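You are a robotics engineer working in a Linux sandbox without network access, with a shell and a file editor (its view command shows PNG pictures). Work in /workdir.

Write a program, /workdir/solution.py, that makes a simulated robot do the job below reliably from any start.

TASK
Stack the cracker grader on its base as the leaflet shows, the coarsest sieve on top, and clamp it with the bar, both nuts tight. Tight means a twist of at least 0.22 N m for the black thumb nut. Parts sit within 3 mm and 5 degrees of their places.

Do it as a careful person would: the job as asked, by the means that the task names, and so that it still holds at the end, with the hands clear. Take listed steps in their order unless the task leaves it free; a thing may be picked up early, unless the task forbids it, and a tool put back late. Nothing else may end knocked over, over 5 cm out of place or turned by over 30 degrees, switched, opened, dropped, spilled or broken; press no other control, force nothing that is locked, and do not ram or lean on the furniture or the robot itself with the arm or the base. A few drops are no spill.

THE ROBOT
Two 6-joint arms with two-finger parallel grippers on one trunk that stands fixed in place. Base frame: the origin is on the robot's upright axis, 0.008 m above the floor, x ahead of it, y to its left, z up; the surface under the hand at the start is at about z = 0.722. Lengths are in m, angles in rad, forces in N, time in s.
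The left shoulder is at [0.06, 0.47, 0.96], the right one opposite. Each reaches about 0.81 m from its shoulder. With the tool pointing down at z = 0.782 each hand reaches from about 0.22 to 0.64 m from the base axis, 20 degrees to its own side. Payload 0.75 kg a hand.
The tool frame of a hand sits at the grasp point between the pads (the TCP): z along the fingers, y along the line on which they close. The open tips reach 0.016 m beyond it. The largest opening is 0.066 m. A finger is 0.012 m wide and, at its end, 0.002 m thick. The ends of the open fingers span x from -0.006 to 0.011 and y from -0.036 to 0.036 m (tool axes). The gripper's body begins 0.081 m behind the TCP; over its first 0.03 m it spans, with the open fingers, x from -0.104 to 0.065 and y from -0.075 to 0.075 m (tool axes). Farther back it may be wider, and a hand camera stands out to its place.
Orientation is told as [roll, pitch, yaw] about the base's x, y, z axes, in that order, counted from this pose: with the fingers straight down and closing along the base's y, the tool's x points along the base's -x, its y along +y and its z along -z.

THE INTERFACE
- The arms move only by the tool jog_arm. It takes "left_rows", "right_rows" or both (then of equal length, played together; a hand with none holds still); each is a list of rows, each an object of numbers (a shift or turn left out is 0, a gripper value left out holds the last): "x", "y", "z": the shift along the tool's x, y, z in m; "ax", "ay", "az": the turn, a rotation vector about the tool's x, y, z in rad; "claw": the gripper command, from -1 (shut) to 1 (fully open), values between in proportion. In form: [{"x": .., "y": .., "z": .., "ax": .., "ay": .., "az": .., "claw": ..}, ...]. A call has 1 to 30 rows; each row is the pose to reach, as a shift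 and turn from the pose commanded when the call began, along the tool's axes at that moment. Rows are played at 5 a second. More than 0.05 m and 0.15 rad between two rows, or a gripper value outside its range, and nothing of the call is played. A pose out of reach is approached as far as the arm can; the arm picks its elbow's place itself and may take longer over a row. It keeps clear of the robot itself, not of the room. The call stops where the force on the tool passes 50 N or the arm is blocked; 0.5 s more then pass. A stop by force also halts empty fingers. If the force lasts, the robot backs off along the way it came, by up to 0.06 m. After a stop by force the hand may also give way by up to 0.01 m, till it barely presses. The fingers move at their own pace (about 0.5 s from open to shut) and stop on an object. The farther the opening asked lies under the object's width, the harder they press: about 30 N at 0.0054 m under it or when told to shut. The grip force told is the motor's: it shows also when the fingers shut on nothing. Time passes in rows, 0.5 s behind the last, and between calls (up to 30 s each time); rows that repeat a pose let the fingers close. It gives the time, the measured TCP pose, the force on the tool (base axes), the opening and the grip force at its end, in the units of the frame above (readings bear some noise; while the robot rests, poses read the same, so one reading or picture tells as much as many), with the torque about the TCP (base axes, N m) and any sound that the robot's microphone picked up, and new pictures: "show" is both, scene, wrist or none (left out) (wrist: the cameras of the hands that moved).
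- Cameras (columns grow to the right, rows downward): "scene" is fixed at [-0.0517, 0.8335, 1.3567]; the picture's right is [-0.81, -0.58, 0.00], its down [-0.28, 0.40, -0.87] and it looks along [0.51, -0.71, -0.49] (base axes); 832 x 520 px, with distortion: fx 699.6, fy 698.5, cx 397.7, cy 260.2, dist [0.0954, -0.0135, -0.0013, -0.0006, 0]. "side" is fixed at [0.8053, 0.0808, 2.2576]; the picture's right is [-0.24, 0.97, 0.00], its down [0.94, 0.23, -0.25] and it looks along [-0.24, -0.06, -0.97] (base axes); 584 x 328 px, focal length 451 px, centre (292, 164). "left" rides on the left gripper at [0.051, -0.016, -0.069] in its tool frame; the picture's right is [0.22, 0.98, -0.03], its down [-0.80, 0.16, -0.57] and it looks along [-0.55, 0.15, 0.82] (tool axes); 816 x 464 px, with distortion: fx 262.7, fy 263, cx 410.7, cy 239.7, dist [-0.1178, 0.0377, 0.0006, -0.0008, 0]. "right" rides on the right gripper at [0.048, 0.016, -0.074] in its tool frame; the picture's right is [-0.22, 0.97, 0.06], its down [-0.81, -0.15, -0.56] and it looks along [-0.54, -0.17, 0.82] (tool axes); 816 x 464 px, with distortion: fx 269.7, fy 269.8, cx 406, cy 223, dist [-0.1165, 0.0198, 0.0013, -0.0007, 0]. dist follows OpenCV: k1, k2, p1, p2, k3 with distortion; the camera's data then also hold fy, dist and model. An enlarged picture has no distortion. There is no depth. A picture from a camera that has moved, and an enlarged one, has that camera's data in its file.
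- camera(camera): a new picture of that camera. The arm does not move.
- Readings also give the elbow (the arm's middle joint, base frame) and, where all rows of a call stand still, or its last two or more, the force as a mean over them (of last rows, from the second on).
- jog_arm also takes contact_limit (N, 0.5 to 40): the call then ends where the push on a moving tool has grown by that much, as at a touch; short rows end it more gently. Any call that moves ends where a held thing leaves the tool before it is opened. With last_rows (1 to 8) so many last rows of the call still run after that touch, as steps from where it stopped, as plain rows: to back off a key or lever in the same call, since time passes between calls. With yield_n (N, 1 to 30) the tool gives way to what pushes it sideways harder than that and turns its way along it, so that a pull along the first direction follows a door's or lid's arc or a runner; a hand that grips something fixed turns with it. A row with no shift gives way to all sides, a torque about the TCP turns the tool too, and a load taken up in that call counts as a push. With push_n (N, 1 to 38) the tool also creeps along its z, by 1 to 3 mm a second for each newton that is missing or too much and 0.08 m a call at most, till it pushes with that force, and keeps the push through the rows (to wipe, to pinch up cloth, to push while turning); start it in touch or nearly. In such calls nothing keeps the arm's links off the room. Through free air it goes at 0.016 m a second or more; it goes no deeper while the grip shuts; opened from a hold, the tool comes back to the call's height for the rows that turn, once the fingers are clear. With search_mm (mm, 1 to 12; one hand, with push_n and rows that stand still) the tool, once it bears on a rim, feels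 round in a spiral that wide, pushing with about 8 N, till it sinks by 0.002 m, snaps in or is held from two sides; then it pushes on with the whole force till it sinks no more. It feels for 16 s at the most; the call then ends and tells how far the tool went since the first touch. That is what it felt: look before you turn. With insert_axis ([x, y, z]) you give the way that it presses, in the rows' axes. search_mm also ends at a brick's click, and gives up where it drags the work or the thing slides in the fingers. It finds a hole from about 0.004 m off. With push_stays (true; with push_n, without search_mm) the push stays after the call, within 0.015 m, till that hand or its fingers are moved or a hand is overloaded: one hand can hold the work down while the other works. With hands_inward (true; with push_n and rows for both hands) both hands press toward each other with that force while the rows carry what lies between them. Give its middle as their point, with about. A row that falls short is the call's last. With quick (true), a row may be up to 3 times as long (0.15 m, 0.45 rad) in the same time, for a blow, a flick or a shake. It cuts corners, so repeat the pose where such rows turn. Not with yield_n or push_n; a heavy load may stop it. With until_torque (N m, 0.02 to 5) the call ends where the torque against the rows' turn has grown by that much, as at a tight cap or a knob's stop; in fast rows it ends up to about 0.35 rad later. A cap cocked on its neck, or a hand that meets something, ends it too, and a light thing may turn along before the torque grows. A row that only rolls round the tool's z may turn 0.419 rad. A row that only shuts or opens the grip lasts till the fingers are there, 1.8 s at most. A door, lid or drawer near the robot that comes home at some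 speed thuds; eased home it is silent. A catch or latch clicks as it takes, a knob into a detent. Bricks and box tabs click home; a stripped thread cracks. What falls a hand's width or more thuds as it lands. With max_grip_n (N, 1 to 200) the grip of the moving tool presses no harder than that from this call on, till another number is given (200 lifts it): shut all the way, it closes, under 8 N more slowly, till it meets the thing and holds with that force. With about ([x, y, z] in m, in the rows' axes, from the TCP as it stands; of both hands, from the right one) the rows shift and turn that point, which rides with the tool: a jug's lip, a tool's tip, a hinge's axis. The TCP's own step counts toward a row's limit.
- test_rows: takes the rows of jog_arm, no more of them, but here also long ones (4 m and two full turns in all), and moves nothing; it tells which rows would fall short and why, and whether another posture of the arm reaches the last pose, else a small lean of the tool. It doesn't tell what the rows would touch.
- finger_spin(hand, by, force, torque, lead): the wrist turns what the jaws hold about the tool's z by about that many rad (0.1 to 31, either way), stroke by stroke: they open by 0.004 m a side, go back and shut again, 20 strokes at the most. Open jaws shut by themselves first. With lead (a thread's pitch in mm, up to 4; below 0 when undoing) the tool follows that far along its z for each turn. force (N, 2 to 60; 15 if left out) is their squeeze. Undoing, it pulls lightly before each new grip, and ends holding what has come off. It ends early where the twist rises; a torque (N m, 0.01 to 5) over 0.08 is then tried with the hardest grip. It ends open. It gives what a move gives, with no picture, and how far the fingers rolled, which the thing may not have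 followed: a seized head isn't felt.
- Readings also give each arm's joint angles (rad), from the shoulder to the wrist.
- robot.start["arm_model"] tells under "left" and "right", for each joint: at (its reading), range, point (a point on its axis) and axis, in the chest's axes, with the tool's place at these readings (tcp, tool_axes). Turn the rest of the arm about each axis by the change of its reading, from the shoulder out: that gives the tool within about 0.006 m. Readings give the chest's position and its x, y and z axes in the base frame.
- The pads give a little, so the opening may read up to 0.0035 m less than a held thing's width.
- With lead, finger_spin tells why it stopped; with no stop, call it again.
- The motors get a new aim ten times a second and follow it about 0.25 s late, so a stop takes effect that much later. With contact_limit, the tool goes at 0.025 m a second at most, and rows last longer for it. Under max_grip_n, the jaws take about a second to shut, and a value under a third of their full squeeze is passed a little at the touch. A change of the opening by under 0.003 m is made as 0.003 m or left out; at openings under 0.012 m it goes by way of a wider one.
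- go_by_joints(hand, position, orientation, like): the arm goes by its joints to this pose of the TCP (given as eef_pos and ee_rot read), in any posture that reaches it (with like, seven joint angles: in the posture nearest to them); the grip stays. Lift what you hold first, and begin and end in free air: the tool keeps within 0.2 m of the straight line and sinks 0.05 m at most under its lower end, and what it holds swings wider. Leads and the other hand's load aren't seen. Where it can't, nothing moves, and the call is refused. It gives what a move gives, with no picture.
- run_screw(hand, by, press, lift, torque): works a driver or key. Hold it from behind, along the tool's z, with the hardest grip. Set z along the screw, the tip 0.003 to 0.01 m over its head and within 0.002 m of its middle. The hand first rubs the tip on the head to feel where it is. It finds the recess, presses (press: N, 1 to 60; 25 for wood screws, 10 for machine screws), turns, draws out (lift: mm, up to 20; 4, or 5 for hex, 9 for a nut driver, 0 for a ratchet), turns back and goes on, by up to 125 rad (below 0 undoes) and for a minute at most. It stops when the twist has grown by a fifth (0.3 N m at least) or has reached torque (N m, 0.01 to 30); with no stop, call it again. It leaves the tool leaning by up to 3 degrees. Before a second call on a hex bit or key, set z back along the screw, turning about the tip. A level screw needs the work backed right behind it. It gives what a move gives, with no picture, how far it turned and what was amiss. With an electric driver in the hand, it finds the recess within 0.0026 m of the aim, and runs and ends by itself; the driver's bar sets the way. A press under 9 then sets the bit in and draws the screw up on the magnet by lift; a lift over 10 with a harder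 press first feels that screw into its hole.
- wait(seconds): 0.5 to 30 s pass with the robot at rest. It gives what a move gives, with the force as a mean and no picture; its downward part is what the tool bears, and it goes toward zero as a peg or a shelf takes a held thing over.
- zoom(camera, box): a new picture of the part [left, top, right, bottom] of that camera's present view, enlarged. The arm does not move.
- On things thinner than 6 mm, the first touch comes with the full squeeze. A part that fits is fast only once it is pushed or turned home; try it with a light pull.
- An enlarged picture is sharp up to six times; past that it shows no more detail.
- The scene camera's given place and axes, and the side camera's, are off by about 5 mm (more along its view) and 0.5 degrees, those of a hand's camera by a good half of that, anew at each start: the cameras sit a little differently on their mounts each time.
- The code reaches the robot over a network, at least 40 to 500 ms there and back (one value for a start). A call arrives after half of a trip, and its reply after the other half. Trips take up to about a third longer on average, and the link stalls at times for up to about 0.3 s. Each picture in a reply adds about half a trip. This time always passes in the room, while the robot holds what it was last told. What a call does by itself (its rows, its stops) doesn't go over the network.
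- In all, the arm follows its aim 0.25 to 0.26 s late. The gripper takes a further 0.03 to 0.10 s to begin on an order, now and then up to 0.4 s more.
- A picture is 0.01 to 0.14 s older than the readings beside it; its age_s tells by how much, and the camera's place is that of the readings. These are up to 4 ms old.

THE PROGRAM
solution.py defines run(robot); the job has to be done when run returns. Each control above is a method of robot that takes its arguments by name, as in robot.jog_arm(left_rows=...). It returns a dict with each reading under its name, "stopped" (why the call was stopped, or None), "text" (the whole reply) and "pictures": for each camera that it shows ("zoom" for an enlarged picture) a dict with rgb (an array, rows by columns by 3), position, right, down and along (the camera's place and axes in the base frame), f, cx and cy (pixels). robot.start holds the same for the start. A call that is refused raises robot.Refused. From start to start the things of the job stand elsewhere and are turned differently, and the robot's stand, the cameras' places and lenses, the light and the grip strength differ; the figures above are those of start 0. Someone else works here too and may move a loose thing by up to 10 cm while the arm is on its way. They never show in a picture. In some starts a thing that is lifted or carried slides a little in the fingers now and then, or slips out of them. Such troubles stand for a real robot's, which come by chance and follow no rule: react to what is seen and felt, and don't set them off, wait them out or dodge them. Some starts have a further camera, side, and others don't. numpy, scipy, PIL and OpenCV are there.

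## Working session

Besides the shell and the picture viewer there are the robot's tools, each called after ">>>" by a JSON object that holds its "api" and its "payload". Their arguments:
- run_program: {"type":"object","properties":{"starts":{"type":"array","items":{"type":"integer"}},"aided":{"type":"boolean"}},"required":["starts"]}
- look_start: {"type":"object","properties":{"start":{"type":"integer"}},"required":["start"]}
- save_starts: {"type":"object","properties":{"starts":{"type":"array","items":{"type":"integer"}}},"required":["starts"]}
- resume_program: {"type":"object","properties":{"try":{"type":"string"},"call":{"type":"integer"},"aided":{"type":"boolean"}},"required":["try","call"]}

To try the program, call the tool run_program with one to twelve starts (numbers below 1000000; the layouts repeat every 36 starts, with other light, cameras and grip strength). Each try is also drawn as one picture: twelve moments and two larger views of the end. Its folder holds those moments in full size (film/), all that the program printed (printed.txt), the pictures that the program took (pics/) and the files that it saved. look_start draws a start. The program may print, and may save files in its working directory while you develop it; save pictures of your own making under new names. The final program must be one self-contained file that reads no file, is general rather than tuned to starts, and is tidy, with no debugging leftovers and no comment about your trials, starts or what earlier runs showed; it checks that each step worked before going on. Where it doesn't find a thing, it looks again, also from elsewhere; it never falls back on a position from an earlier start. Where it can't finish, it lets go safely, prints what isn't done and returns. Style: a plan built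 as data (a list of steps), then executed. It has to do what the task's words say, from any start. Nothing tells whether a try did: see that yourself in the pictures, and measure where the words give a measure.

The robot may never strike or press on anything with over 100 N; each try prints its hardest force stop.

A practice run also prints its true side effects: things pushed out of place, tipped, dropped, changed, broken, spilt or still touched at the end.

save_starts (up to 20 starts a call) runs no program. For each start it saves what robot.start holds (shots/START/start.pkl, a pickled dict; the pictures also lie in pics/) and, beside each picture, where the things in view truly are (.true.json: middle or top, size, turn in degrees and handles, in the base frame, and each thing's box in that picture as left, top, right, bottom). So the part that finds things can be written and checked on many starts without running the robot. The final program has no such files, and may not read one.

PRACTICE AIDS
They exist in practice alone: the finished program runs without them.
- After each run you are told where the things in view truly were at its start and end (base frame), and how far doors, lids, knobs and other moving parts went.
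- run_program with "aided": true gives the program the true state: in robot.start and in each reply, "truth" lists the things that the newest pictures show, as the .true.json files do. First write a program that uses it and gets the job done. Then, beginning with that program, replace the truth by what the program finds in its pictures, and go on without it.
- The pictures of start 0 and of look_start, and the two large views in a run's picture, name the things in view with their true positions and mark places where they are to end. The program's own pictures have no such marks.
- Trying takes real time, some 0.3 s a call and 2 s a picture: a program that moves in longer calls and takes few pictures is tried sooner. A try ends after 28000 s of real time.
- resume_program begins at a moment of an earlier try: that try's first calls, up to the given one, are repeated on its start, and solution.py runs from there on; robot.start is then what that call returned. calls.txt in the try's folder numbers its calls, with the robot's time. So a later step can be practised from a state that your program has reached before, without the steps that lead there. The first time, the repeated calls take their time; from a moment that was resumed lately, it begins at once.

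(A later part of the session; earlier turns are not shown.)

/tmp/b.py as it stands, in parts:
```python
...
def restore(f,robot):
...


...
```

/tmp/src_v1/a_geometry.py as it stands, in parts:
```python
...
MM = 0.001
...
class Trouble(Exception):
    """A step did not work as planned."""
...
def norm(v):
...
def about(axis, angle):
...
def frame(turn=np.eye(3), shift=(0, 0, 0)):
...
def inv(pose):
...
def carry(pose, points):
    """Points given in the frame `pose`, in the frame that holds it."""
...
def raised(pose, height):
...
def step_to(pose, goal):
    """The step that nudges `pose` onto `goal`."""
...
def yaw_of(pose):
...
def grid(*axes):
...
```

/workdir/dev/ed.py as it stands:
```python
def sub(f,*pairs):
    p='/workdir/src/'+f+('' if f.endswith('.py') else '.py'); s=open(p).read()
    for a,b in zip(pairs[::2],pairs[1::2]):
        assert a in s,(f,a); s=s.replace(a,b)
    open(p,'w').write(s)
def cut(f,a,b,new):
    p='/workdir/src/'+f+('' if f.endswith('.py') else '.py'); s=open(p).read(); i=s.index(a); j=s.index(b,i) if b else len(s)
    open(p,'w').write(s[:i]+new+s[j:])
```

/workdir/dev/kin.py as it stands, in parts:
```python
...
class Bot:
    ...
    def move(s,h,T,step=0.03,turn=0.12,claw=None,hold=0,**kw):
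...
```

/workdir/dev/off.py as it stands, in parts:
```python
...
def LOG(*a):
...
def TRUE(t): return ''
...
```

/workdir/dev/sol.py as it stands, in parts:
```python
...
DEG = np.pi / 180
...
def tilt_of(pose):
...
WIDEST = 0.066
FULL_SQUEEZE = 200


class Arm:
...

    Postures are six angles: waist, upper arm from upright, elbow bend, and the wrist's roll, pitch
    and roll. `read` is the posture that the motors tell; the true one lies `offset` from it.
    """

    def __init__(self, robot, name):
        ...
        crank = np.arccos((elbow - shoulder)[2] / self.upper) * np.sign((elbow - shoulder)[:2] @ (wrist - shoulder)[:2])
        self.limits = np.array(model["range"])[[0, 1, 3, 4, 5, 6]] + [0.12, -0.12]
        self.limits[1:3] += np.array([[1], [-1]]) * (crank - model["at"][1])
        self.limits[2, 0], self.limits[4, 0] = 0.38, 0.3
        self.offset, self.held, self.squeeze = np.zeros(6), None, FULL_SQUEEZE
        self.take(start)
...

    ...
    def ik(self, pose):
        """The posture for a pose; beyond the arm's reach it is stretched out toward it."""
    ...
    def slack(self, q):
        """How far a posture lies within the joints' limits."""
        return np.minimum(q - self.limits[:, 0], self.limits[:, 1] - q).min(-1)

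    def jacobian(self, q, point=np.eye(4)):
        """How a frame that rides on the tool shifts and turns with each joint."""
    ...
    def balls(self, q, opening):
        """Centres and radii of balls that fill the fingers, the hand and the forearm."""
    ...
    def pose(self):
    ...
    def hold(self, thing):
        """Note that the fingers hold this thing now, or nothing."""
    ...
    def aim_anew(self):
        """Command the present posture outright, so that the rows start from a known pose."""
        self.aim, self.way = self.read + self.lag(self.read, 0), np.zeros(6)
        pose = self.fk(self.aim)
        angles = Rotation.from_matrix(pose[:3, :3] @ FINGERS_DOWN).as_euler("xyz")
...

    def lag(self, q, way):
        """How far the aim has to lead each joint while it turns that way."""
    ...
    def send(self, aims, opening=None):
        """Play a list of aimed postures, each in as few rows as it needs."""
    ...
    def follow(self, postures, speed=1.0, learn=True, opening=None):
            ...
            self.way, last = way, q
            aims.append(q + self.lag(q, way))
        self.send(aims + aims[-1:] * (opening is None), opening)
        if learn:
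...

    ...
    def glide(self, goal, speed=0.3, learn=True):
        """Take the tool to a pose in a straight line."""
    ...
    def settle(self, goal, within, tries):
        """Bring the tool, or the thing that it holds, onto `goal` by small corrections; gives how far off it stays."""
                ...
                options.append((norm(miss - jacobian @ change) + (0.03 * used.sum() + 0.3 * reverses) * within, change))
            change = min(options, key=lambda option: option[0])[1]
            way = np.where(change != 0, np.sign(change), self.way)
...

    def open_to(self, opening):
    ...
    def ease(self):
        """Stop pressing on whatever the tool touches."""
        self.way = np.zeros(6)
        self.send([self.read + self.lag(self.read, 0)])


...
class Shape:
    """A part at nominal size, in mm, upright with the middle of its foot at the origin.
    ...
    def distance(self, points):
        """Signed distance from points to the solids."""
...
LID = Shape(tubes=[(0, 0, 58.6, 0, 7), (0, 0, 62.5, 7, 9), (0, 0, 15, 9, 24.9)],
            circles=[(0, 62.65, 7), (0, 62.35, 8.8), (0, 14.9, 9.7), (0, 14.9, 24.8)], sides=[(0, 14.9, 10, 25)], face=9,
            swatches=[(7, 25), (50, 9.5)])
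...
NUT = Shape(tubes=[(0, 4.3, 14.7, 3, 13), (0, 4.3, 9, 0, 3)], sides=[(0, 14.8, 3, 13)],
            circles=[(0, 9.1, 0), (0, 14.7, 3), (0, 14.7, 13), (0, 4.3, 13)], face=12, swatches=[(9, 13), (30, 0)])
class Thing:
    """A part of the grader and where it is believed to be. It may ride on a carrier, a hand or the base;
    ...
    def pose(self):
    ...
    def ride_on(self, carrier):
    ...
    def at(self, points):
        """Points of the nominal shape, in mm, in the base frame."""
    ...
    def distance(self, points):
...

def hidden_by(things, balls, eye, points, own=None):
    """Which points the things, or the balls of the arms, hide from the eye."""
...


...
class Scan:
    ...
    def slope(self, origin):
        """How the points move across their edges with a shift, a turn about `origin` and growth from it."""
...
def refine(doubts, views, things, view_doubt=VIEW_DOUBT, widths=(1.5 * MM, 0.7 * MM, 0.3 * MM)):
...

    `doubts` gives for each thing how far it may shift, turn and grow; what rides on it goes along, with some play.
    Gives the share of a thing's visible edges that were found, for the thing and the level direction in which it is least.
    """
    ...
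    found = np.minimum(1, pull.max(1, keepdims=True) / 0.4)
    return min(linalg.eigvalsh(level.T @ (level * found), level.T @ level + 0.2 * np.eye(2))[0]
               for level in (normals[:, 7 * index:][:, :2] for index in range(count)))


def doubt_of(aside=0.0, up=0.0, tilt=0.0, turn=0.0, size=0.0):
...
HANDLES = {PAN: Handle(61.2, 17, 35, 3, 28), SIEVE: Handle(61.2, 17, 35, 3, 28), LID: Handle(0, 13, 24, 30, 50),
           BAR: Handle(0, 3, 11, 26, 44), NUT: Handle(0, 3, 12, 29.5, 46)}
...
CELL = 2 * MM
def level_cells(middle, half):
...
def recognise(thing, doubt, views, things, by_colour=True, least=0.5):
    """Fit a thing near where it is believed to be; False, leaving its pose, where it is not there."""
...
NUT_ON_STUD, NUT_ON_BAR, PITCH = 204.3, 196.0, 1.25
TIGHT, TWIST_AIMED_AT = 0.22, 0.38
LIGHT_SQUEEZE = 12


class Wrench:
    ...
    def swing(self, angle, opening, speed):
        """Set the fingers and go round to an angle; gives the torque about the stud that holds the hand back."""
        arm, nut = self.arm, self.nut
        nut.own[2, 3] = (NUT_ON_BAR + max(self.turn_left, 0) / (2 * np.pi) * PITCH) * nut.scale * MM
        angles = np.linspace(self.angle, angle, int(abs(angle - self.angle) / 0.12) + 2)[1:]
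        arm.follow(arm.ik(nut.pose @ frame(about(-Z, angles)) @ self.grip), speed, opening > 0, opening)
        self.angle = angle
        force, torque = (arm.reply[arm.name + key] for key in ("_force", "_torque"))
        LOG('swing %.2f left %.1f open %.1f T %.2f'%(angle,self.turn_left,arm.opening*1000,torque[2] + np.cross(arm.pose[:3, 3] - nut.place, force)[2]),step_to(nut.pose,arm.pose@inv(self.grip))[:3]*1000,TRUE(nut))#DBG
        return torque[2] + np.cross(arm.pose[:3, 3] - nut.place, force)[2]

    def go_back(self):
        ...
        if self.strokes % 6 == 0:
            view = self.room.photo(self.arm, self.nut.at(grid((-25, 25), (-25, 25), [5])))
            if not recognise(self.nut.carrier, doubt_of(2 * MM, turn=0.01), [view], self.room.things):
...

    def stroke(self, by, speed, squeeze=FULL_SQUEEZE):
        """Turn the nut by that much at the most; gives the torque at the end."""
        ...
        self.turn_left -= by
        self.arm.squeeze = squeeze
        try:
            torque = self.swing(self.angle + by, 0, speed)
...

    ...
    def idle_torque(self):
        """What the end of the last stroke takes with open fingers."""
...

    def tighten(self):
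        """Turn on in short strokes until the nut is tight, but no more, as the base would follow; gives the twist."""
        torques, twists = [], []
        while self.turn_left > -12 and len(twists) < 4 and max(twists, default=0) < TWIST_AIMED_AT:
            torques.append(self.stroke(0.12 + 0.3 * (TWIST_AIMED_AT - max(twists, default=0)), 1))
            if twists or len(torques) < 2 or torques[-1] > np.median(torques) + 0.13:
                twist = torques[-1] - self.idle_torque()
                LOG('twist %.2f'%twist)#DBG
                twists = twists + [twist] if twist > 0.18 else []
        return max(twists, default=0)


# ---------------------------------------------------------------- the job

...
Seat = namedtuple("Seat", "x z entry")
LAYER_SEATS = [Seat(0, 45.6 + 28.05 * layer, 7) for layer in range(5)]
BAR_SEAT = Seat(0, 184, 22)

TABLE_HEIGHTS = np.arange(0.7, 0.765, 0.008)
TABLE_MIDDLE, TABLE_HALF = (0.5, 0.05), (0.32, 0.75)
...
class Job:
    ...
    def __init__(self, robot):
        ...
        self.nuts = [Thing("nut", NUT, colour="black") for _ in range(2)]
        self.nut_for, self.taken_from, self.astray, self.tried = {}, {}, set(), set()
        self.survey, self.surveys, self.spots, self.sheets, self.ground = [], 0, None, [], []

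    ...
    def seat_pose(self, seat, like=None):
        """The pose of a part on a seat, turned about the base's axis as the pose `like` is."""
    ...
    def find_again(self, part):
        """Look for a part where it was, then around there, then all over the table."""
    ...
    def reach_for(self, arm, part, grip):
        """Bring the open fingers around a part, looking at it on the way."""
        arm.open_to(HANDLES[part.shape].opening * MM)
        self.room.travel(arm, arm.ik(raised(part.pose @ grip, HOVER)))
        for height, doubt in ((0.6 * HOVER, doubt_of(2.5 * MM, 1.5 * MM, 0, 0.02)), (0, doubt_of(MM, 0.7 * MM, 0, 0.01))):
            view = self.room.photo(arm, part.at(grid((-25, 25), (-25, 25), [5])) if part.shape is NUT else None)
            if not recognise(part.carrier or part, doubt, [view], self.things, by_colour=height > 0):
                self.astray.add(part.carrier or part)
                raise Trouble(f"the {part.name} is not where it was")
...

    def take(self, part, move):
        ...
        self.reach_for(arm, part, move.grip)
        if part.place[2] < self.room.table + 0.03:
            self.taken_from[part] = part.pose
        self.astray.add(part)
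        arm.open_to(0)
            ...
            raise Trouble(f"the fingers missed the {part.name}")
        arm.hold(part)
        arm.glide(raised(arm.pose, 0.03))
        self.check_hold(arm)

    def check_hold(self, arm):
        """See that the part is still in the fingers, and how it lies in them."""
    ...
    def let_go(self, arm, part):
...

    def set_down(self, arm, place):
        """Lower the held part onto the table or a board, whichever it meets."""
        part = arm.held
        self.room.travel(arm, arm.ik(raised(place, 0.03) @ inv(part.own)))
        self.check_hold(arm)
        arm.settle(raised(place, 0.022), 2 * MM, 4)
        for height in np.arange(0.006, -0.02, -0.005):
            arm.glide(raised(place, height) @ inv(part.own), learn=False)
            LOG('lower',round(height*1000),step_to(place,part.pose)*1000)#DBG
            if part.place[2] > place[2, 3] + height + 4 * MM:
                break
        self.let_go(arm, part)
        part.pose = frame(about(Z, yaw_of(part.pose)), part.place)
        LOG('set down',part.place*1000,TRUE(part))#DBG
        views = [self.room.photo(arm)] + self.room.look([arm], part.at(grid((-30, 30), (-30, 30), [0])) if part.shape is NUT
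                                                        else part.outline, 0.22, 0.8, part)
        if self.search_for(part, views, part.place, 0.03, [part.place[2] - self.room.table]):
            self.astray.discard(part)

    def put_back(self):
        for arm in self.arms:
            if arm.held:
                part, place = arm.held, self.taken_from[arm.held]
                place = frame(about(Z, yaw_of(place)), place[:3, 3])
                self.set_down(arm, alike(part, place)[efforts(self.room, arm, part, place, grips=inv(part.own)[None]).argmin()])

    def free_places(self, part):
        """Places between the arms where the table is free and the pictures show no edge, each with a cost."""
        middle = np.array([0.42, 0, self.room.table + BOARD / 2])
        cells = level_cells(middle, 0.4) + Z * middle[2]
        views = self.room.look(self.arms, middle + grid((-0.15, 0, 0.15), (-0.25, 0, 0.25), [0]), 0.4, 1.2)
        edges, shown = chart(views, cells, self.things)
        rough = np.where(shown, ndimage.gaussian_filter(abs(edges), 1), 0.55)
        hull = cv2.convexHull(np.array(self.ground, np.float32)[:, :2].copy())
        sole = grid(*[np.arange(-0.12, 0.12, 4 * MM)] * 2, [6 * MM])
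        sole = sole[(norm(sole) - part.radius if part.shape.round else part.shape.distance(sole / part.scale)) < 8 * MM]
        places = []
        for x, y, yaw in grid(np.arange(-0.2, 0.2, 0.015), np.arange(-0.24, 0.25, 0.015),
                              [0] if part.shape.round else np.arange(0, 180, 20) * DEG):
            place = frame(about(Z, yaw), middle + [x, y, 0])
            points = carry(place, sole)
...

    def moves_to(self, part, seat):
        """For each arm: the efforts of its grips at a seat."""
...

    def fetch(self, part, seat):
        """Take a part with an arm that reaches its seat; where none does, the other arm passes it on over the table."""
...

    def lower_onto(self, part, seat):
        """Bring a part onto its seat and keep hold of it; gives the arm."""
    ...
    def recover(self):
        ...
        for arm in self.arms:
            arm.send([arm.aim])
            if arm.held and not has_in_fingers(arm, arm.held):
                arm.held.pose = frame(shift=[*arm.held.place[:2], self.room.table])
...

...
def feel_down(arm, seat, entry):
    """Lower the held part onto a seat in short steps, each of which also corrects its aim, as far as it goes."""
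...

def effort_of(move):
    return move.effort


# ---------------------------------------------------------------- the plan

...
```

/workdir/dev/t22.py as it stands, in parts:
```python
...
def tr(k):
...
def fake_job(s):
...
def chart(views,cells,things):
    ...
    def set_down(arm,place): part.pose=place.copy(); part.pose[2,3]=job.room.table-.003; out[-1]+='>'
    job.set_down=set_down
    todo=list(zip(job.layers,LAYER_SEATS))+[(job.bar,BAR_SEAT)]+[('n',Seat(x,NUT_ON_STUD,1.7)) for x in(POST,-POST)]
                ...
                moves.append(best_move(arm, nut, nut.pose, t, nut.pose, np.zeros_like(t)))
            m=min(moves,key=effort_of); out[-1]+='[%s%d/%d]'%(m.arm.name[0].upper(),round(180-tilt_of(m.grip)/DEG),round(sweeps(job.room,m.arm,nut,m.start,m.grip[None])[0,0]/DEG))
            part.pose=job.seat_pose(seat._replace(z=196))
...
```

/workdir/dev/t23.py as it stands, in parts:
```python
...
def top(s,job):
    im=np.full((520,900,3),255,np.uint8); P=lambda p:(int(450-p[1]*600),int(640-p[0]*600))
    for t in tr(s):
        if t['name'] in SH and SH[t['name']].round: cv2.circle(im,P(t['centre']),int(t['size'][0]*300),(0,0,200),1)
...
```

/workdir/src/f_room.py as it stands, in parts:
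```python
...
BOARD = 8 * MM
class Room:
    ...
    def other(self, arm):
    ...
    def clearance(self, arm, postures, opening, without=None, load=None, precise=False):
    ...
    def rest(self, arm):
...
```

```bash
cd /workdir && python3 - <<'E'
import sys; sys.path.insert(0,'dev')
from ed import *
sub('e_fit','''    Gives the share of a thing's visible edges that were found, for the thing and the level direction in which it is least.''',
'''    Gives the share of a thing's visible edges that were found, for the thing and the level shift or turn that they fix worst.''',
'''    return min(linalg.eigvalsh(level.T @ (level * found), level.T @ level + 0.2 * np.eye(2))[0]
               for level in (normals[:, 7 * index:][:, :2] for index in range(count)))''',
'''    slopes = [normals[:, 7 * index:][:, :2] for index in range(count)]
    slopes += [normals[:, [7 * index + 5]] / 0.05 for index in range(count) if not movers[index].shape.round]
    return min(linalg.eigvalsh(slope.T @ (slope * found), slope.T @ slope + 0.2 * np.eye(slope.shape[1]))[0] for slope in slopes)''')
sub('b_arm','''FULL_SQUEEZE = 200
''','''FULL_SQUEEZE = 200
STIFFNESS = np.array([100, 230, 300, 80, 100, 18])
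''','''self.offset, self.held, self.squeeze = np.zeros(6), None, FULL_SQUEEZE''','''self.offset, self.held, self.squeeze, self.press = np.zeros(6), None, FULL_SQUEEZE, 0''',
'''        self.aim, self.way = self.read + self.lag(self.read, 0), np.zeros(6)
''','''        self.way, self.press = np.zeros(6), 0
        self.aim = self.read + self.lag(self.read, 0)
''','''        self.way = np.zeros(6)
        self.send([self.read''','''        self.way, self.press = np.zeros(6), 0
        self.send([self.read''',
'''            aims.append(q + self.lag(q, way))
''','''            aims.append(q + self.lag(q, way) - self.press * self.jacobian(q)[2] / STIFFNESS)
''','''the true one lies `offset` from it.
''','''the true one lies `offset` from it.
    The fingers grip with `squeeze`, and the hand bears down with `press` (N).
''')
sub('j_wrench','''LIGHT_SQUEEZE = 12
''','''LIGHT_SQUEEZE, STEADYING_PRESS = 12, 10
''','''        arm, nut = self.arm, self.nut
''','''        arm, nut = self.arm, self.nut
        if opening and arm.press:
            arm.ease()
''','''def stroke(self, by, speed, squeeze=FULL_SQUEEZE):''','''def stroke(self, by, speed, squeeze=FULL_SQUEEZE, press=0):''',
'''        self.arm.squeeze = squeeze
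''','''        self.arm.squeeze, self.arm.press = squeeze, press
''',''',step_to(nut.pose,arm.pose@inv(self.grip))[:3]*1000,TRUE(nut))''',''',step_to(nut.pose,arm.pose@inv(self.grip))[:3]*1000,'Fz',force[2],TRUE(nut),TRUE(nut.carrier))''')
cut('j_wrench','    def tighten(self):',None,'''    def tighten(self):
        """Turn on in short strokes until the nut is tight, bearing down so that the base stays put; gives the twist."""
        torques, twists, until_left = [], [], min(self.turn_left, 0) - 3
        while twists or self.turn_left > until_left:
            torques.append(self.stroke(0.11 + 0.3 * (TWIST_AIMED_AT - max(twists, default=0)), 1, press=STEADYING_PRESS))
            if twists or len(torques) < 2 or torques[-1] > np.median(torques) + 0.13:
                twist = torques[-1] - self.idle_torque()
                LOG('twist %.2f'%twist)#DBG
                twists = twists + [twist] if twist > 0.18 else []
            if len(twists) > 3 or len(twists) > 1 and np.mean(twists[-2:]) > TWIST_AIMED_AT - 0.05:
                break
        return max(twists, default=0)
''')
sub('k_job','''            if not recognise(part.carrier or part, doubt, [view], self.things, by_colour=height > 0):
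                self.astray.add(part.carrier or part)''','''            if not recognise(whole, doubt, [view], self.things, by_colour=height > 0):
                self.astray.add(whole)''','''        arm.open_to(HANDLES[part.shape].opening * MM)
''','''        whole = self.base if part.carrier is self.base else part
        arm.open_to(HANDLES[part.shape].opening * MM)
''','''        if part.place[2] < self.room.table + 0.03:
            self.taken_from[part] = part.pose
''','''        if part.place[2] < self.room.table + 0.03:
            self.cleared.append(frame(about(Z, yaw_of(part.pose)), part.place))
''','''        arm.hold(part)
        arm.glide(raised(arm.pose, 0.03))
        self.check_hold(arm)
''','''        giver = part.carrier
        arm.hold(part)
        if giver in self.arms:
            giver.held = None
            self.let_go(giver, part)
            self.room.rest(giver)
        else:
            arm.glide(raised(arm.pose, 0.03))
        self.check_hold(arm)

    def hand_over(self, part, give, take):
        self.room.travel(give.arm, give.arm.ik(give.goal @ inv(part.own)))
        self.check_hold(give.arm)
        give.arm.settle(give.goal, 2 * MM, 4)
        self.take(part, take._replace(start=part.pose @ inv(give.goal) @ take.start))
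''','''self.nut_for, self.taken_from, self.astray, self.tried = {}, {}, set(), set()''','''self.nut_for, self.cleared, self.astray, self.tried = {}, [], set(), set()''')
cut('k_job','    def set_down(self','    def moves_to(self','''    def set_down(self, arm, place):
        """Lower the held part onto the bar, or onto the table or a board, whichever it meets."""
        part = arm.held
        self.room.travel(arm, arm.ik(raised(place, 0.03) @ inv(part.own)))
        self.check_hold(arm)
        arm.settle(raised(place, 0.02), 2 * MM, 4)
        if place[2, 3] > self.room.table + 0.03:
            feel_down(arm, place, MM)
        else:
            for height in np.arange(0.006, -0.02, -0.004):
                arm.glide(raised(place, height) @ inv(part.own), learn=False)
                LOG('lower',round(height*1000),step_to(place,part.pose)*1000)#DBG
                if part.place[2] > place[2, 3] + height + 4 * MM:
                    break
        self.let_go(arm, part)
        part.pose = frame(about(Z, yaw_of(part.pose)), part.place)
        LOG('set down',part.place*1000,TRUE(part))#DBG
        views = [self.room.photo(arm)] + self.room.look([arm], surroundings(part), 0.22, 0.8, part)
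        if recognise(part, doubt_of(3 * MM, 2 * MM, turn=0.03), views, self.things):
            self.astray.discard(part)

    def gap_around(self, part, place):
        """How far a part would be from all other things at that place."""
        points = carry(place @ inv(part.pose), np.vstack([part.outline, part.place]))
        return min(thing.distance(points).min() for thing in self.things + self.room.obstacles if thing is not part)

    def put_back(self):
        """Set what the hands hold down where it, or else another part, has lain."""
        for arm in self.arms:
            if part := arm.held:
                for place in self.cleared[::-1]:
                    effort = efforts(self.room, arm, part, place, 0.03, inv(part.own)[None])
                    if np.isfinite(effort.min()) and self.gap_around(part, place) > 0:
                        self.set_down(arm, alike(part, place)[effort.argmin()])
                        break
                else:
                    raise Trouble(f"there is no place to set the {part.name} down")

    def free_places(self, part):
        """Places between the arms where the table has room for a round part and shows no edge, each with a cost."""
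        middle = np.array([0.42, 0, self.room.table + BOARD / 2])
        cells = level_cells(middle, 0.4) + Z * middle[2]
        views = self.room.look(self.arms, middle + grid((-0.15, 0, 0.15), (-0.25, 0, 0.25), [0]), 0.4, 1.2)
        edges, shown = chart(views, cells, self.things)
        rough = np.where(shown, ndimage.gaussian_filter(abs(edges), 1), 0.55)
        hull = cv2.convexHull(np.array(self.ground, np.float32)[:, :2].copy())
        options, chosen = [], []
        for point in middle + grid(np.arange(-0.2, 0.2, 0.015), np.arange(-0.24, 0.25, 0.015), [0]):
            outside = -cv2.pointPolygonTest(hull, tuple(point[:2]), True)
            if outside < part.radius + 8 * MM and (gap := self.gap_around(part, frame(shift=point))) > 0.01:
                roughness = rough[norm(cells - point) < part.radius + 8 * MM].max()
                far = sum(max(norm((point - arm.shoulder)[:2]) - 0.52, 0) ** 2 for arm in self.arms)
                cost = (8 if part.shape is NUT else 2) * roughness ** 2 + 0.5 * max(1.5 - gap / 0.015, 0)
                if outside < 0 or roughness < 0.4:
                    options.append((cost + 50 * far + max(1 - gap / 0.06, 0), cost, point))
        for _, cost, point in sorted(options, key=first):
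            if len(chosen) < 30 and all(norm(point - other[:3, 3]) > 0.025 for _, other in chosen):
                chosen.append((cost, frame(shift=point)))
        im=cv2.cvtColor((rough*400).clip(0,255).astype(np.uint8),8); [cv2.circle(im,tuple(((p[1::-1,3]-cells[0,0,1::-1])/CELL).astype(int).tolist()),2,(0,255-min(255,int(c*200)),255),-1) for c,p in chosen]; cv2.imwrite(f'rough{self.arms[0].robot.n}.png',im[::-1,::-1])#DBG
        return chosen

    def passing_places(self, part):
        """Where a part can change hands, each place with a cost and the room that each hand has there.

        A part with room for two hands is passed in the air, each hand keeping to its side; the others are set down.
        """
        if part.shape not in ONE_HANDED:
            for x, y, z in grid((0.3, 0.35, 0.4), (-0.1, -0.05, 0, 0.05, 0.1), (0.1, 0.18, 0.26)):
                place, parted = frame(about(Z, np.pi / 2), (x, y, self.room.table + z)), copy.copy(self.room)
                parted.obstacles = parted.obstacles + [Thing("border", Shape(boxes=[(4, 500, -300, 500)]), place)]
                if self.gap_around(part, place) > 0.035:
                    yield 0.3 + z + 2 * (0.4 - x), place, parted
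            return
        for cost, place in self.free_places(part):
            yield cost, place, self.room
        if self.bar.carrier is self.base:
            for x in range(-45, 46, 15):
                yield 0.5, self.seat_pose(Seat(x, NUT_ON_BAR, 0)), self.room

''')
cut('k_job','    def fetch(self','    def lower_onto(self','''    def fetch(self, part, seat, passed=False):
        """Take a part with a hand that reaches its seat; where that is awkward, the other hand passes it on."""
        if part in self.astray:
            self.find_again(part)
        goal, puts = self.moves_to(part, seat)
        takes = {arm: efforts(self.room, arm, part, part.pose) for arm in self.arms}
        ways = [(move.effort, move) for move in (best_move(arm, part, part.pose, takes[arm], goal, puts[arm]) for arm in self.arms)]
        if min(ways, key=first)[0] > 2.1 and not passed:
            for cost, place, room in self.passing_places(part):
                there = {arm: efforts(room, arm, part, place) for arm in self.arms}
                for giver, taker in (self.arms, self.arms[::-1]):
                    give = best_move(giver, part, part.pose, takes[giver], place, there[giver])
                    take = best_move(taker, part, place, there[taker], goal, puts[taker])
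                    ways.append((cost + give.effort + take.effort, give, take))
            LOG('relay? direct %.2f best %.2f'%(min(ways[:2],key=first)[0],min(ways,key=first)[0]),min(ways,key=first)[1].goal[:3,3])#DBG
        effort, move, *onward = min(ways, key=first)
        if np.isinf(effort):
            self.astray.add(part)
            raise Trouble(f"no hand can bring the {part.name} to its place")
        self.take(part, move)
        if onward and part.shape in ONE_HANDED:
            self.set_down(move.arm, move.goal)
            self.fetch(part, seat, passed=True)
        elif onward:
            self.hand_over(part, move, *onward)

''')
sub('k_job','''

def effort_of(move):
    return move.effort
''','''

def surroundings(part):
    return np.vstack([part.outline, part.at(grid((-25, 25), (-25, 25), [5]))])
''','key=effort_of','key=first','''BAR_SEAT = Seat(0, 184, 22)
''','''BAR_SEAT = Seat(0, 184, 22)
ONE_HANDED = (LID, NUT)
''','key=lambda option: option[0]','key=first')
sub('b_arm','key=lambda option: option[0]','key=first')
open('src/a_geometry.py','a').write('''

def first(option):
    return option[0]
''')
E
sed -i 's/key=effort_of/key=first/; s/    job.set_down=set_down/    job.set_down=set_down\n    def ho(part,g,t): out[-1]+="=(%.2f %.2f %.2f)"%tuple(g.goal[:3,3]); take(part,t)\n    job.hand_over=ho/; s/part.pose\[2,3\]=job.room.table-.003; out\[-1\]+=.>./part.pose[2,3]-=.007*(place[2,3]<.8); out[-1]+=">" if place[2,3]<.8 else "^"/' dev/t22.py
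grep -n "first" src/*.py | grep -v "key=first" | cut -c1-150
(time python3 dev/t22.py 'range(0,18)' > /tmp/a.txt 2>&1 & python3 dev/t22.py 'range(18,36)' > /tmp/b.txt 2>&1; wait; cat /tmp/a.txt /tmp/b.txt | sed -E 's/ [a-z]:[LR][0-9x]+\/(0\.[0-9]|1\.[0-4])(\[[^]]*\])?\b( |$)/ /g; s/ [a-z]:[LR][0-9x]+\/(0\.[0-9]|1\.[0-4])( |$)/ /g')
```

```text
src/a_geometry.py:3:The arms first calibrate themselves from their hand cameras. Every part is then found by
src/a_geometry.py:100:def first(option):
src/b_arm.py:126:        for first in range(0, len(aims), 30):
src/b_arm.py:127:            batch = np.array(aims[first:first + 30])
src/c_view.py:77:    first = np.cumsum([0] + [len(rays) for rays, _ in found])
src/c_view.py:91:            links.append([first[i] + a, first[j] + best[a]])
src/c_view.py:93:    spot = connected_components(sparse.coo_matrix((np.ones(links.shape[1]), links), (first[-1],) * 2), False)[1]
src/c_view.py:94:    seen_in = np.repeat(np.arange(len(views)), np.diff(first))
src/c_view.py:164:    """Calibrate from loosely matched spots, then again from those that the first result lets be matched."""
src/d_shapes.py:9:    told from other things by its colour on the first of its `swatches`, circles (radius, z); a second one is for comparison.
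src/h_find.py:29:    """Upright poses within `half` of `middle` at which the pictures show the thing's face, the likeliest first."""
src/k_job.py:3:# A part's place on the base (mm): along the line of the posts, its foot's height, and how far above that it first touches.
src/l_plan.py:11:    Step("set the first sieve on the pan", Job.stack, [1]),
src/l_plan.py:12:    Step("set the second sieve on the first", Job.stack, [2]),
src/l_plan.py:16:    Step("start the first nut", Job.start_nut, [POST]),
src/l_plan.py:17:    Step("tighten the first nut", Job.tighten_nut, [POST]),
 0 c:L22/0.4 n:R22/0.8[R38/120] n:R30/0.7^L38/1.0[L22/110]
 1 c:L0/0.0 b:R38x43/2.0 n:R38/0.9^L15/0.4[L0/280] n:R30/0.9[L38/110]
 2 c:L30/0.8 n:R8/0.2[R0/280] n:R30/0.8[R30/100]
 3 c:R0/0.0 n:R8/0.2[R8/280] n:R8/0.2[R0/280]
 4 c:L30/0.9 n:R8/0.2[R0/280] n:R45/1.9[L45/70]
 5 f:R38/1.2=(0.40 0.00 0.83)L38/1.3 b:L22x2/0.7 n:R8/0.1>L30/1.0[L38/100] n:R8/0.1>L15/0.4[L0/280]
 6 c:L0/0.0 n:R22/0.8[R30/110] n:R30/0.7^L15/0.3[L0/280]
 7 c:L22/0.6 n:L30/1.1[L38/120] n:R15/0.5[R30/130]
 8 c:L0/0.1 n:R15/0.4[R22/130] n:R38/1.6[L8/280]
 9 f:R38/1.7 b:R45x38/2.4 n:R38/1.0^L22/0.5[L0/280] ?
10 c:R0/0.1 n:R0/0.2[R0/280] n:R38/1.6[L38/80]
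11 c:R22/0.6 n:R30/0.7^L38/1.2[L30/90] n:R22/0.6[R30/120]
12 c:L0/0.0 b:R45x19/2.2 n:R45/1.8[L22/140] n:R22/0.7[L0/280]
13 c:L0/0.1 n:R22/0.9[L0/280] n:R45/1.7[L22/130]
14 c:L22/1.0 n:L8/0.2[L0/280] n:L15/0.6[L0/280]
15 f:R38/1.1=(0.40 0.00 0.90)L38/1.0 b:L8x0/0.1 n:L30/1.1[L30/110] n:R15/0.3>L8/0.3[L0/280]
16 c:R22/0.5 n:R22/0.6[R22/110] n:R30/0.7^L38/1.1[L30/100]
17 f:R38/1.3=(0.40 0.00 0.84)L38/1.0 c:R38/1.3=(0.40 0.00 0.92)L38/1.0 b:L38x42/2.4 n:L15/0.7[L8/280] n:R15/0.4>L15/0.4[L0/280]
18 c:L8/0.1 n:R30/0.7^L30/0.8[L22/140] n:R22/0.8[R30/100]
19 c:L0/0.0 l:R45/1.5 b:L30x43/2.2 n:L30/1.5[L38/120] n:R45/1.7^L0/0.1[L0/280]
20 c:L22/0.6 n:R30/0.6^L38/1.2[L38/90] n:R15/0.5[R22/120]
21 c:R0/0.0 n:R0/0.2[R0/280] n:R30/1.0[L38/90]
22 c:L0/0.0 b:L22x20/2.2 n:R38/1.6[L22/130] n:R22/0.6[L0/280]
23 p:R38/1.3=(0.40 0.00 0.83)L38/1.5 f:R38/1.1=(0.40 0.00 0.83)L38/1.3 b:L38x42/2.3 n:R15/0.4>L15/0.5[L0/280] n:R45/1.9[L38/60]
24 m:R38/1.6 n:L8/0.3[L0/280] n:R8/0.1>L22/0.8[L38/120]
25 c:L15/0.2 b:R38x19/1.7 n:R45/1.7[L0/280] n:R15/0.6[R22/130]
26 c:R0/0.0 n:R8/0.2[R0/280] n:R30/0.9[L22/130]
27 p:L22/2.2 f:L30/2.0 b:R30x38/1.2=(0.40 -0.05 0.90)L38x37/1.6 n:R45/1.8[R45/70] n:R38/1.5[L22/110]
28 p:R38/1.3=(0.40 0.00 0.83)L45/1.6 m:R38/1.5=(0.40 0.00 0.83)L38/1.3 b:R38x18/1.3=(0.40 -0.05 0.91)L38x18/1.2 n:L30/1.0[L30/90] n:R15/0.5>L15/0.5[L0/280]
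29 c:R0/0.0 n:R38/1.3[L0/280] n:R0/0.2[R0/280]
30 c:L0/0.0 b:R30x39/1.3=(0.40 -0.10 0.91)L38x18/1.2 n:L22/0.8[L30/110] n:R30/1.2[L0/280]
31 p:R22/1.6 l:L0/0.0 n:R22/0.8[L0/280] n:R30/0.6^L0/0.2[L8/280]
32 c:R22/0.7 n:L22/0.8[L0/280] n:R45/2.0[L22/130]
33 c:R0/0.1 n:R45/1.8[L0/280] n:R8/0.2[R0/280]
34 m:L38/1.5 l:R8/0.3>L8/0.1 b:R45x18/3.0 n:L22/1.0[L15/140] n:R38/1.2[L0/280]
35 c:L0/0.0 n:FAIL[R22/130] n:R22/0.4^L22/0.4[L0/280]
real	1m58.688s
user	1m54.379s
sys	0m2.804s
```

```bash
cd /workdir && sed -i 's/key=first/key=score_of/g; s/^def first(option)/def score_of(option)/' src/*.py dev/t22.py && sed -i "s/    for t in tr(s):/    for t in [t for t in tr(s) if 'yaw' in t]:/" dev/t23.py && python3 dev/t23.py 35,34,27,9 && python3 dev/mont.py /tmp/m.png 2 800 /tmp/top{35,34,27,9}.png
```

```text
(no output)
```

View /tmp/m.png

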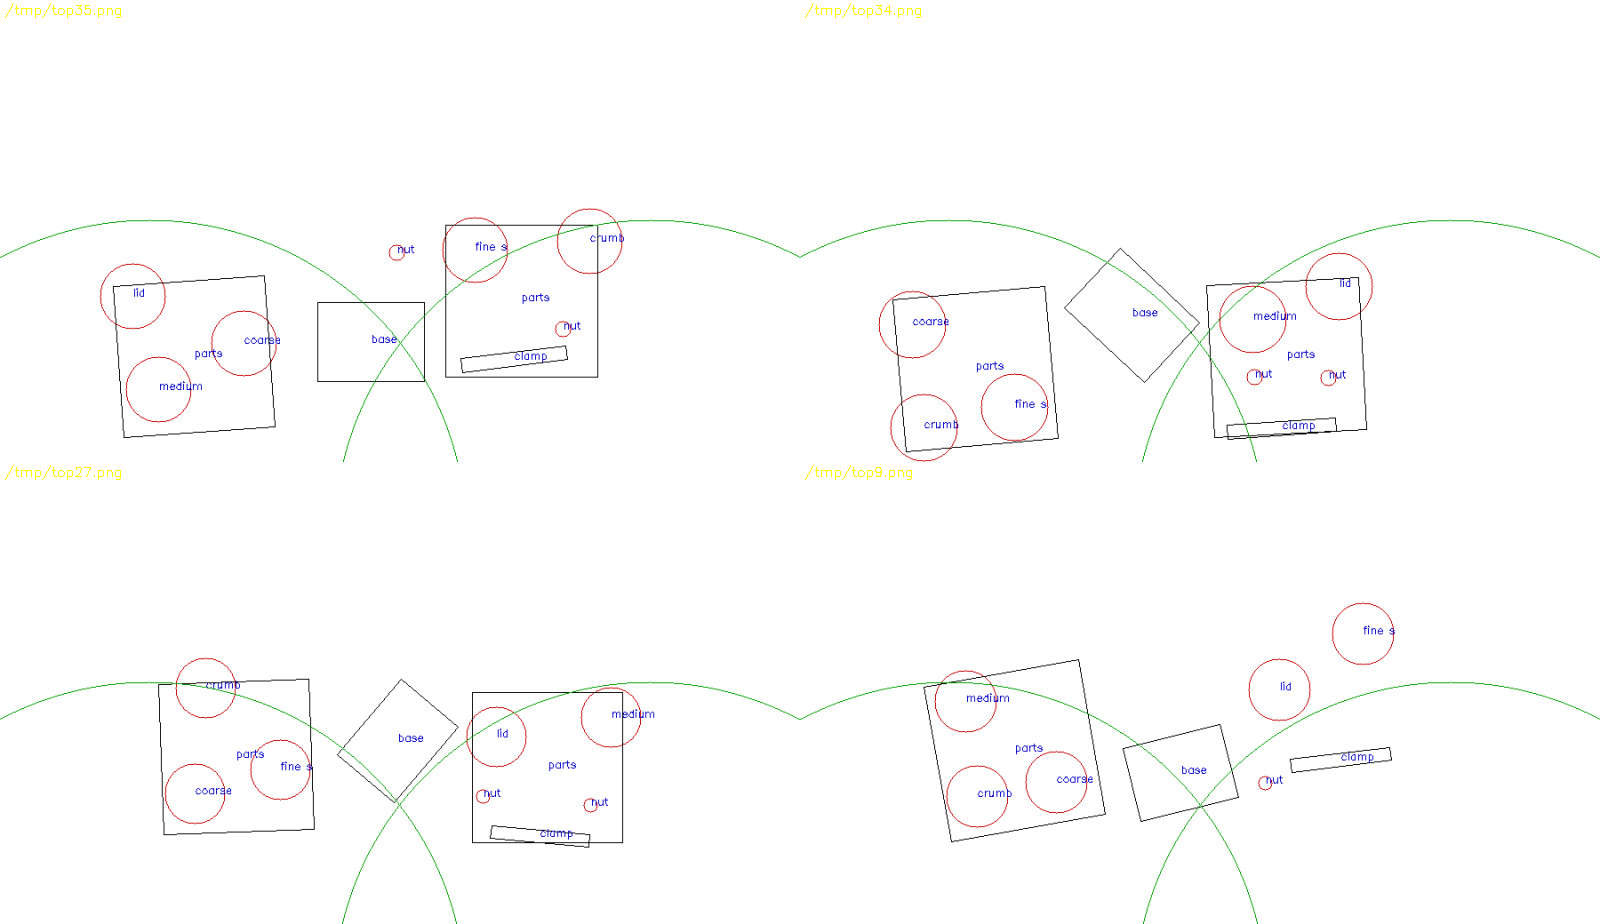

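```bash
cd /workdir && cat > dev/t21.py <<'E'
from t22 import *
job=fake_job(35); print([(t.name,t.place) for t in job.things+job.room.obstacles],job.room.table)
for p,s in list(zip(job.layers,LAYER_SEATS))+[(job.bar,BAR_SEAT)]: p.pose=job.seat_pose(s); p.ride_on(job.base)
for nut in job.nuts:
    for a in job.arms: print(nut.place,a.name,efforts(job.room,a,nut,nut.pose).min(1))
print([t for t in tr(35) if 'nut' in t['name']])
E
python3 dev/t21.py
```

```text
[('grader base', array([0.42, 0.05, 0.73])), ('crumb pan', array([ 0.61, -0.36,  0.74])), ('fine sieve', array([ 0.6 , -0.14,  0.74])), ('medium sieve', array([0.34, 0.45, 0.74])), ('coarse sieve', array([0.42, 0.29, 0.74])), ('grader lid', array([0.51, 0.5 , 0.74])), ('clamp bar', array([ 0.39, -0.21,  0.74])), ('black thumb nut', array([0.59, 0.01, 0.73])), ('black thumb nut', array([ 0.45, -0.31,  0.74])), ('trunk', array([-0.02,  0.  ,  0.  ]))] 0.731
[0.59 0.01 0.73] left [inf inf inf inf inf inf inf inf inf inf inf inf inf inf inf inf inf inf inf inf inf inf inf inf inf inf inf inf inf inf]
[0.59 0.01 0.73] right [inf inf inf inf inf inf inf inf inf inf inf inf inf inf inf inf inf inf inf inf inf inf inf inf inf inf inf inf inf inf]
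[ 0.45 -0.31  0.74] left [inf inf inf inf inf inf inf inf inf inf inf inf inf inf inf inf inf inf inf inf inf inf inf inf inf inf inf inf inf inf]
[ 0.45 -0.31  0.74] right [1.29  inf 0.18 0.87 0.14 0.15 0.11 0.11 0.08 0.08 0.05 0.05 0.02 0.01 0.   0.   0.01 0.02 0.05 0.05 0.08 0.08 0.11 0.11 0.15 0.14 0.87 0.18  inf 1.29]
[{'name': 'black thumb nut', 'centre': [0.593, 0.006, 0.738], 'size': [0.03, 0.03, 0.013], 'yaw': -117.0, 'tilt': 0, 'foot_top_z': [0.731, 0.744], 'box': [308, 151, 315, 159]}, {'name': 'black thumb nut', 'centre': [0.449, -0.306, 0.745], 'size': [0.03, 0.03, 0.013], 'yaw': 81.0, 'tilt': 0, 'foot_top_z': [0.739, 0.752], 'box': [389, 182, 398, 190]}]
```

```bash
cd /workdir && cat >> dev/t21.py <<'E'
nut=job.nuts[0]; a=job.arms[1]; G=grips_on(nut)
T=alike(nut,nut.pose)@G[:,None]; Q=a.ik(raised(T,np.array([0,.02,.04])[:,None,None])); S=a.slack(Q).min(0)
for g,k in np.argwhere(S[:15]>0):
    c,r=a.balls(Q[:,g,k],.046); 
    d=np.min([t.distance(c) for t in job.things if t is not nut],0)-r
    print(round(180-tilt_of(G[g])/DEG),g%2,k,'%.2f'%S[g,k],'gap',d.min(1)*1000,d.argmin(1),'clear',job.room.clearance(a,Q[:,g,k],.046,nut,precise=True)*1000)
E
python3 dev/t21.py | tail -n +7
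```

```text
(no output)
```

```bash
cd /workdir && cat >> dev/t21.py <<'E'
for g in range(8):
    k=S[g].argmax(); print(round(180-tilt_of(G[g])/DEG),S[g,k],Q[0,g,k],Q[2,g,k])
print(np.array(a.robot.start['arm_model']['right']['range']),a.robot.start['arm_model']['right']['at'],a.limits.T)
E
python3 dev/t21.py | tail -n +7
```

```text
52 -0.06358253169999209 [ 0.67  1.34  0.77  1.02  0.24 -1.16] [ 0.67  1.25  0.81  0.86  0.27 -1.  ]
52 -0.07351628038003155 [ 0.83  1.37  0.73 -1.13  0.37 -1.78] [ 0.83  1.28  0.78 -1.02  0.39 -1.89]
45 -0.06083345039376575 [ 0.72  1.36  0.66  0.06  0.34 -0.07] [ 0.72  1.27  0.69  0.05  0.39 -0.07]
45 -0.05938426030387167 [ 0.77  1.36  0.68 -0.41  0.35 -2.62] [ 0.77  1.27  0.72 -0.36  0.4  -2.67]
38 -0.14331964854541357 [ 0.72  1.44  0.43  0.03  0.62 -0.04] [ 0.72  1.36  0.46  0.03  0.67 -0.04]
38 -0.1266681101139835 [ 0.76  1.42  0.48 -0.2   0.6  -2.83] [ 0.76  1.34  0.51 -0.19  0.66 -2.84]
30 -0.38 [ 0.77  1.61  0.   -0.18  2.02  2.78] [ 0.77  1.56  0.   -0.18  2.07  2.77]
30 -0.38 [ 0.78  1.62  0.   -0.18  2.02 -0.36] [ 0.78  1.57  0.   -0.18  2.07 -0.37]
[[-3.05  3.05]
 [-1.82  1.22]
 [ 0.    0.  ]
 [ 0.03  3.11]
 [-3.05  3.05]
 [-1.83  2.2 ]
 [-3.05  3.05]] [0.69412, 0.06981, 0.0, 1.48161, 0.0, 1.60117, 0.6929] [[-2.93 -1.5   0.38 -2.93  0.3  -2.93]
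 [ 2.93  1.3   2.79  2.93  2.08  2.93]]
```

```bash
cd /workdir && python3 - <<'E'
import sys; sys.path.insert(0,'dev')
from ed import *
sub('b_arm','''[[0, 1, 3, 4, 5, 6]] + [0.12, -0.12]''','''[[0, 1, 3, 4, 5, 6]] + np.outer([0.1, 0.02, 0.1, 0.1, 0.1, 0.1], [1, -1])''',
'''        return np.minimum(q - self.limits[:, 0], self.limits[:, 1] - q).min(-1)''','''        read = q - self.offset
        return np.minimum(read - self.limits[:, 0], self.limits[:, 1] - read).min(-1)''')
from off import *
for f in glob.glob('runs/024*/step5.pkl'):
    j=restore(f,None); print([a.offset*100 for a in j.arms])
E
python3 dev/t22.py 35,34,9,27; cat src/c_view.py | sed -n '1,62p;160,200p'
```

```text
[array([-0.96, -0.48,  0.91,  1.41, -2.69,  0.92]), array([-2.61,  0.09, -0.64,  6.19,  2.32, -4.71])]
[array([-0.3 ,  1.08, -0.53,  1.86,  2.3 ,  6.28]), array([ 2.13,  0.9 , -0.33, -5.92,  1.22,  2.38])]
[array([ 0.01,  1.21, -1.06, -0.87, -0.6 , -4.92]), array([ 0.7 ,  0.42,  0.26, -3.6 , -0.3 ,  4.27])]
[array([-2.92,  1.1 , -0.69,  7.43, -2.74,  2.51]), array([ 0.87,  1.22, -0.91, -4.83,  0.47, -0.69])]
[array([ 2.3 , -0.35, -0.48, -4.21,  4.82,  9.7 ]), array([ 2.95,  0.35, -0.86, -6.34, -0.05,  1.91])]
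[array([ 1.86, -2.07,  0.89, -7.81, -1.69,  3.87]), array([-2.89, -1.29, -0.7 ,  6.08,  4.12, -1.59])]
35 p:R15/0.3 f:R15/0.4 m:L8/0.1 c:L0/0.0 l:L8/0.1 b:R30x19/0.9 n:R45/2.5[R22/130] n:R22/0.4^L22/0.4[L0/280]
34 p:L15/0.2 f:L8/0.1 m:L30/1.1 c:L0/0.0 l:R8/0.1>L8/0.1 b:R45x18/3.0 n:L22/0.8[L15/140] n:R38/1.2[L0/280]
 9 p:L8/0.2 f:R30/1.3 m:L0/0.1 c:L8/0.1 l:R30/1.0 b:R45x38/2.3 n:R38/0.9^L22/0.5[L0/280] ?
27 p:L22/1.9 f:L30/1.8 m:R30/0.7 c:L22/0.7 l:R38/0.9 b:R30x38/1.2=(0.40 -0.10 0.90)L38x37/1.6 n:R45/1.7[R45/70] n:R38/1.5[L22/110]
# ---------------------------------------------------------------- pictures and calibration

class View:
    """A picture from a hand's camera, with the posture it was taken in."""

    def __init__(self, arm, picture, balls=()):
        self.arm, self.rgb, self.opening, self.balls = arm, np.asarray(picture["rgb"]), arm.opening, balls
        self.focal = np.array([picture["f"], picture.get("fy", picture["f"])], float)
        self.centre = np.array([picture["cx"], picture["cy"]]) - 0.5
        self.dist = np.array(picture.get("dist", np.zeros(5)), float)
        self.size = np.array(self.rgb.shape[1::-1])
        radii = np.linspace(1, 2.6, 33)
        self.field = radii[np.cumprod(1 + 3 * self.dist[0] * radii ** 2 + 5 * self.dist[1] * radii ** 4 > 0.05) > 0].max()
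        self.read = arm.ik(told_camera_pose(picture) @ inv(arm.told_mount))
        self.locate()
        self.free = self.past_fingers(1.5 * MM) > 0

    def locate(self, error=np.zeros(6)):
        self.pose = nudged(self.arm.fk(self.read + self.arm.offset) @ self.arm.mount, error)

    def lens(self, local):
        """Pixels of points in the camera's axes."""
        xy = local[..., :2] / np.maximum(local[..., 2:], 1e-3)
        beyond = np.maximum(norm(xy) / self.field, 1)[..., None]
        x, y = np.moveaxis(xy / beyond, -1, 0)
        k1, k2, p1, p2, k3 = self.dist
        r2 = x * x + y * y
        radial = 1 + r2 * (k1 + r2 * (k2 + r2 * k3))
        bent = np.stack([x * radial + 2 * p1 * x * y + p2 * (r2 + 2 * x * x),
                         y * radial + 2 * p2 * x * y + p1 * (r2 + 2 * y * y)], -1)
        return bent * beyond * self.focal + self.centre

    def project(self, points):
        return self.lens((points - self.pose[:3, 3]) @ self.pose[:3, :3])

    def rays(self, pixels):
        matrix = np.array([[self.focal[0], 0, self.centre[0]], [0, self.focal[1], self.centre[1]], [0, 0, 1]])
        return cv2.undistortPointsIter(pixels[:, None], matrix, self.dist, None, None, (3, 40, 1e-8))[:, 0]

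    def past_fingers(self, margin):
        """Mask of the pixels that the hand's own fingers, grown by `margin`, leave free."""
        mask = np.ones(self.rgb.shape[:2], np.uint8)
        grown = (FINGER[:, None] + margin * np.vstack([np.eye(3), -np.eye(3)])).reshape(-1, 3) + Y * self.opening / 2
        for side in (1, -1):
            pixels = self.lens(carry(inv(self.arm.mount), grown * [1, side, 1]))
            cv2.fillConvexPoly(mask, cv2.convexHull(np.clip(pixels, -3e4, 3e4).astype(np.int32)), 0)
        return mask

    def shows(self, points):
        """Which points lie in the picture, clear of the hand's own fingers."""
        pixels = np.round(self.project(points)).astype(int)
        inside = np.all((pixels > 3) & (pixels < self.size - 4), -1) & ((points - self.pose[:3, 3]) @ self.pose[:3, 2] > 0.02)
        return inside & self.free[pixels[..., 1] * inside, pixels[..., 0] * inside]

    def sees(self, points, things, own=None):
        return self.shows(points) & ~hidden_by(things, self.balls, self.pose[:3, 3], points, own)

    def blurred(self, width):
        return cv2.GaussianBlur(self.rgb.astype(np.float32), (0, 0), width)

    def colours(self, points):
        pixels = self.project(points).astype(np.float32).reshape(len(points), -1, 2)
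    return spots[sums(spot, sound & (norm(miss) < 0.004)) >= 3], doubt


def calibrate(arms, views):
    """Calibrate from loosely matched spots, then again from those that the first result lets be matched."""
    found = [features(view) for view in views]
    spots, doubt = np.zeros((0, 3)), np.inf
    for gate in (0.25, 0.006):
        sightings = tracks(views, found, gate)
        if len(sightings[0]) > 100:
            spots, doubt = adjust_bundle(arms, views, *sightings, gate)
    return spots, doubt


def looking(arm, eye, target, spin):
    """Tool poses that put the camera at `eye` with `target` in the part of the picture above the fingers.

    With no spin the camera is on the side of the hand that faces the shoulder.
    """
    def axes(along, up):
        side = unit(np.cross(up, along))
        return np.stack([side, np.cross(along, side), along], -1)

    along = unit(target - eye)
    outward = unit((eye - arm.shoulder) * [1, 1, 0])
    wanted = rot(along * np.asarray(spin)[..., None]) @ axes(along, outward + 0.5 * Z)
    return frame(wanted @ axes(unit(np.array([0, -0.48, 1])), Y).T, eye) @ inv(arm.mount)


# Postures of the right arm, high over the table, that show all of it and exercise every joint.
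SURVEY = np.array([(0.3, -0.1, 1.7, 0.0, 1.2, -0.2), (-0.1, 0.15, 1.4, -0.4, 1.7, -1.75),
                   (0.9, -0.15, 1.75, -0.8, 1.25, -2.6), (1.05, 0.45, 1.15, -0.9, 1.45, -2.5),
                   (1.1, 0.35, 1.35, -0.9, 0.8, -1.4), (0.9, 0.7, 0.75, 0.0, 1.45, 0.4),
                   (1.0, 0.4, 1.3, 0.45, 0.95, 1.55), (0.6, 0.6, 0.9, 0.1, 1.6, 2.2),
                   (-0.25, 0.4, 1.1, 0.25, 1.5, 2.3), (-0.25, 0.3, 1.25, 0.75, 1.4, 1.15),
                   (-0.4, -0.15, 1.8, 0.85, 0.9, 0.4)])
REST = np.array([-0.1, -0.15, 1.75, 0.0, 1.45, 0.0])


def on_side(arm, postures):
    return postures * [-arm.side, 1, 1, -arm.side, 1, -arm.side]
```

```bash
cd /workdir && python3 - <<'E'
import sys; sys.path.insert(0,'dev')
from ed import *
sub('k_job','''            arm.send([arm.aim])
            if arm.held and''','''            arm.ease()
            if arm.held and''','''part.at(grid((-25, 25), (-25, 25), [5])) if part.shape is NUT else None''','''surroundings(part) if part.shape is NUT else None''')
sub('j_wrench','self.nut.at(grid((-25, 25), (-25, 25), [5]))','surroundings(self.nut)')
sub('k_job','''

def surroundings(part):
    return np.vstack([part.outline, part.at(grid((-25, 25), (-25, 25), [5]))])
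''','')
sub('d_shapes','''def hidden_by(''','''def surroundings(part):
    """Points on a part and, if it is small, around it."""
    return np.vstack([part.outline, part.at(grid((-25, 25), (-25, 25), [5]))])


def hidden_by(''')
E
dev/mk
```

```text
(no output)
```

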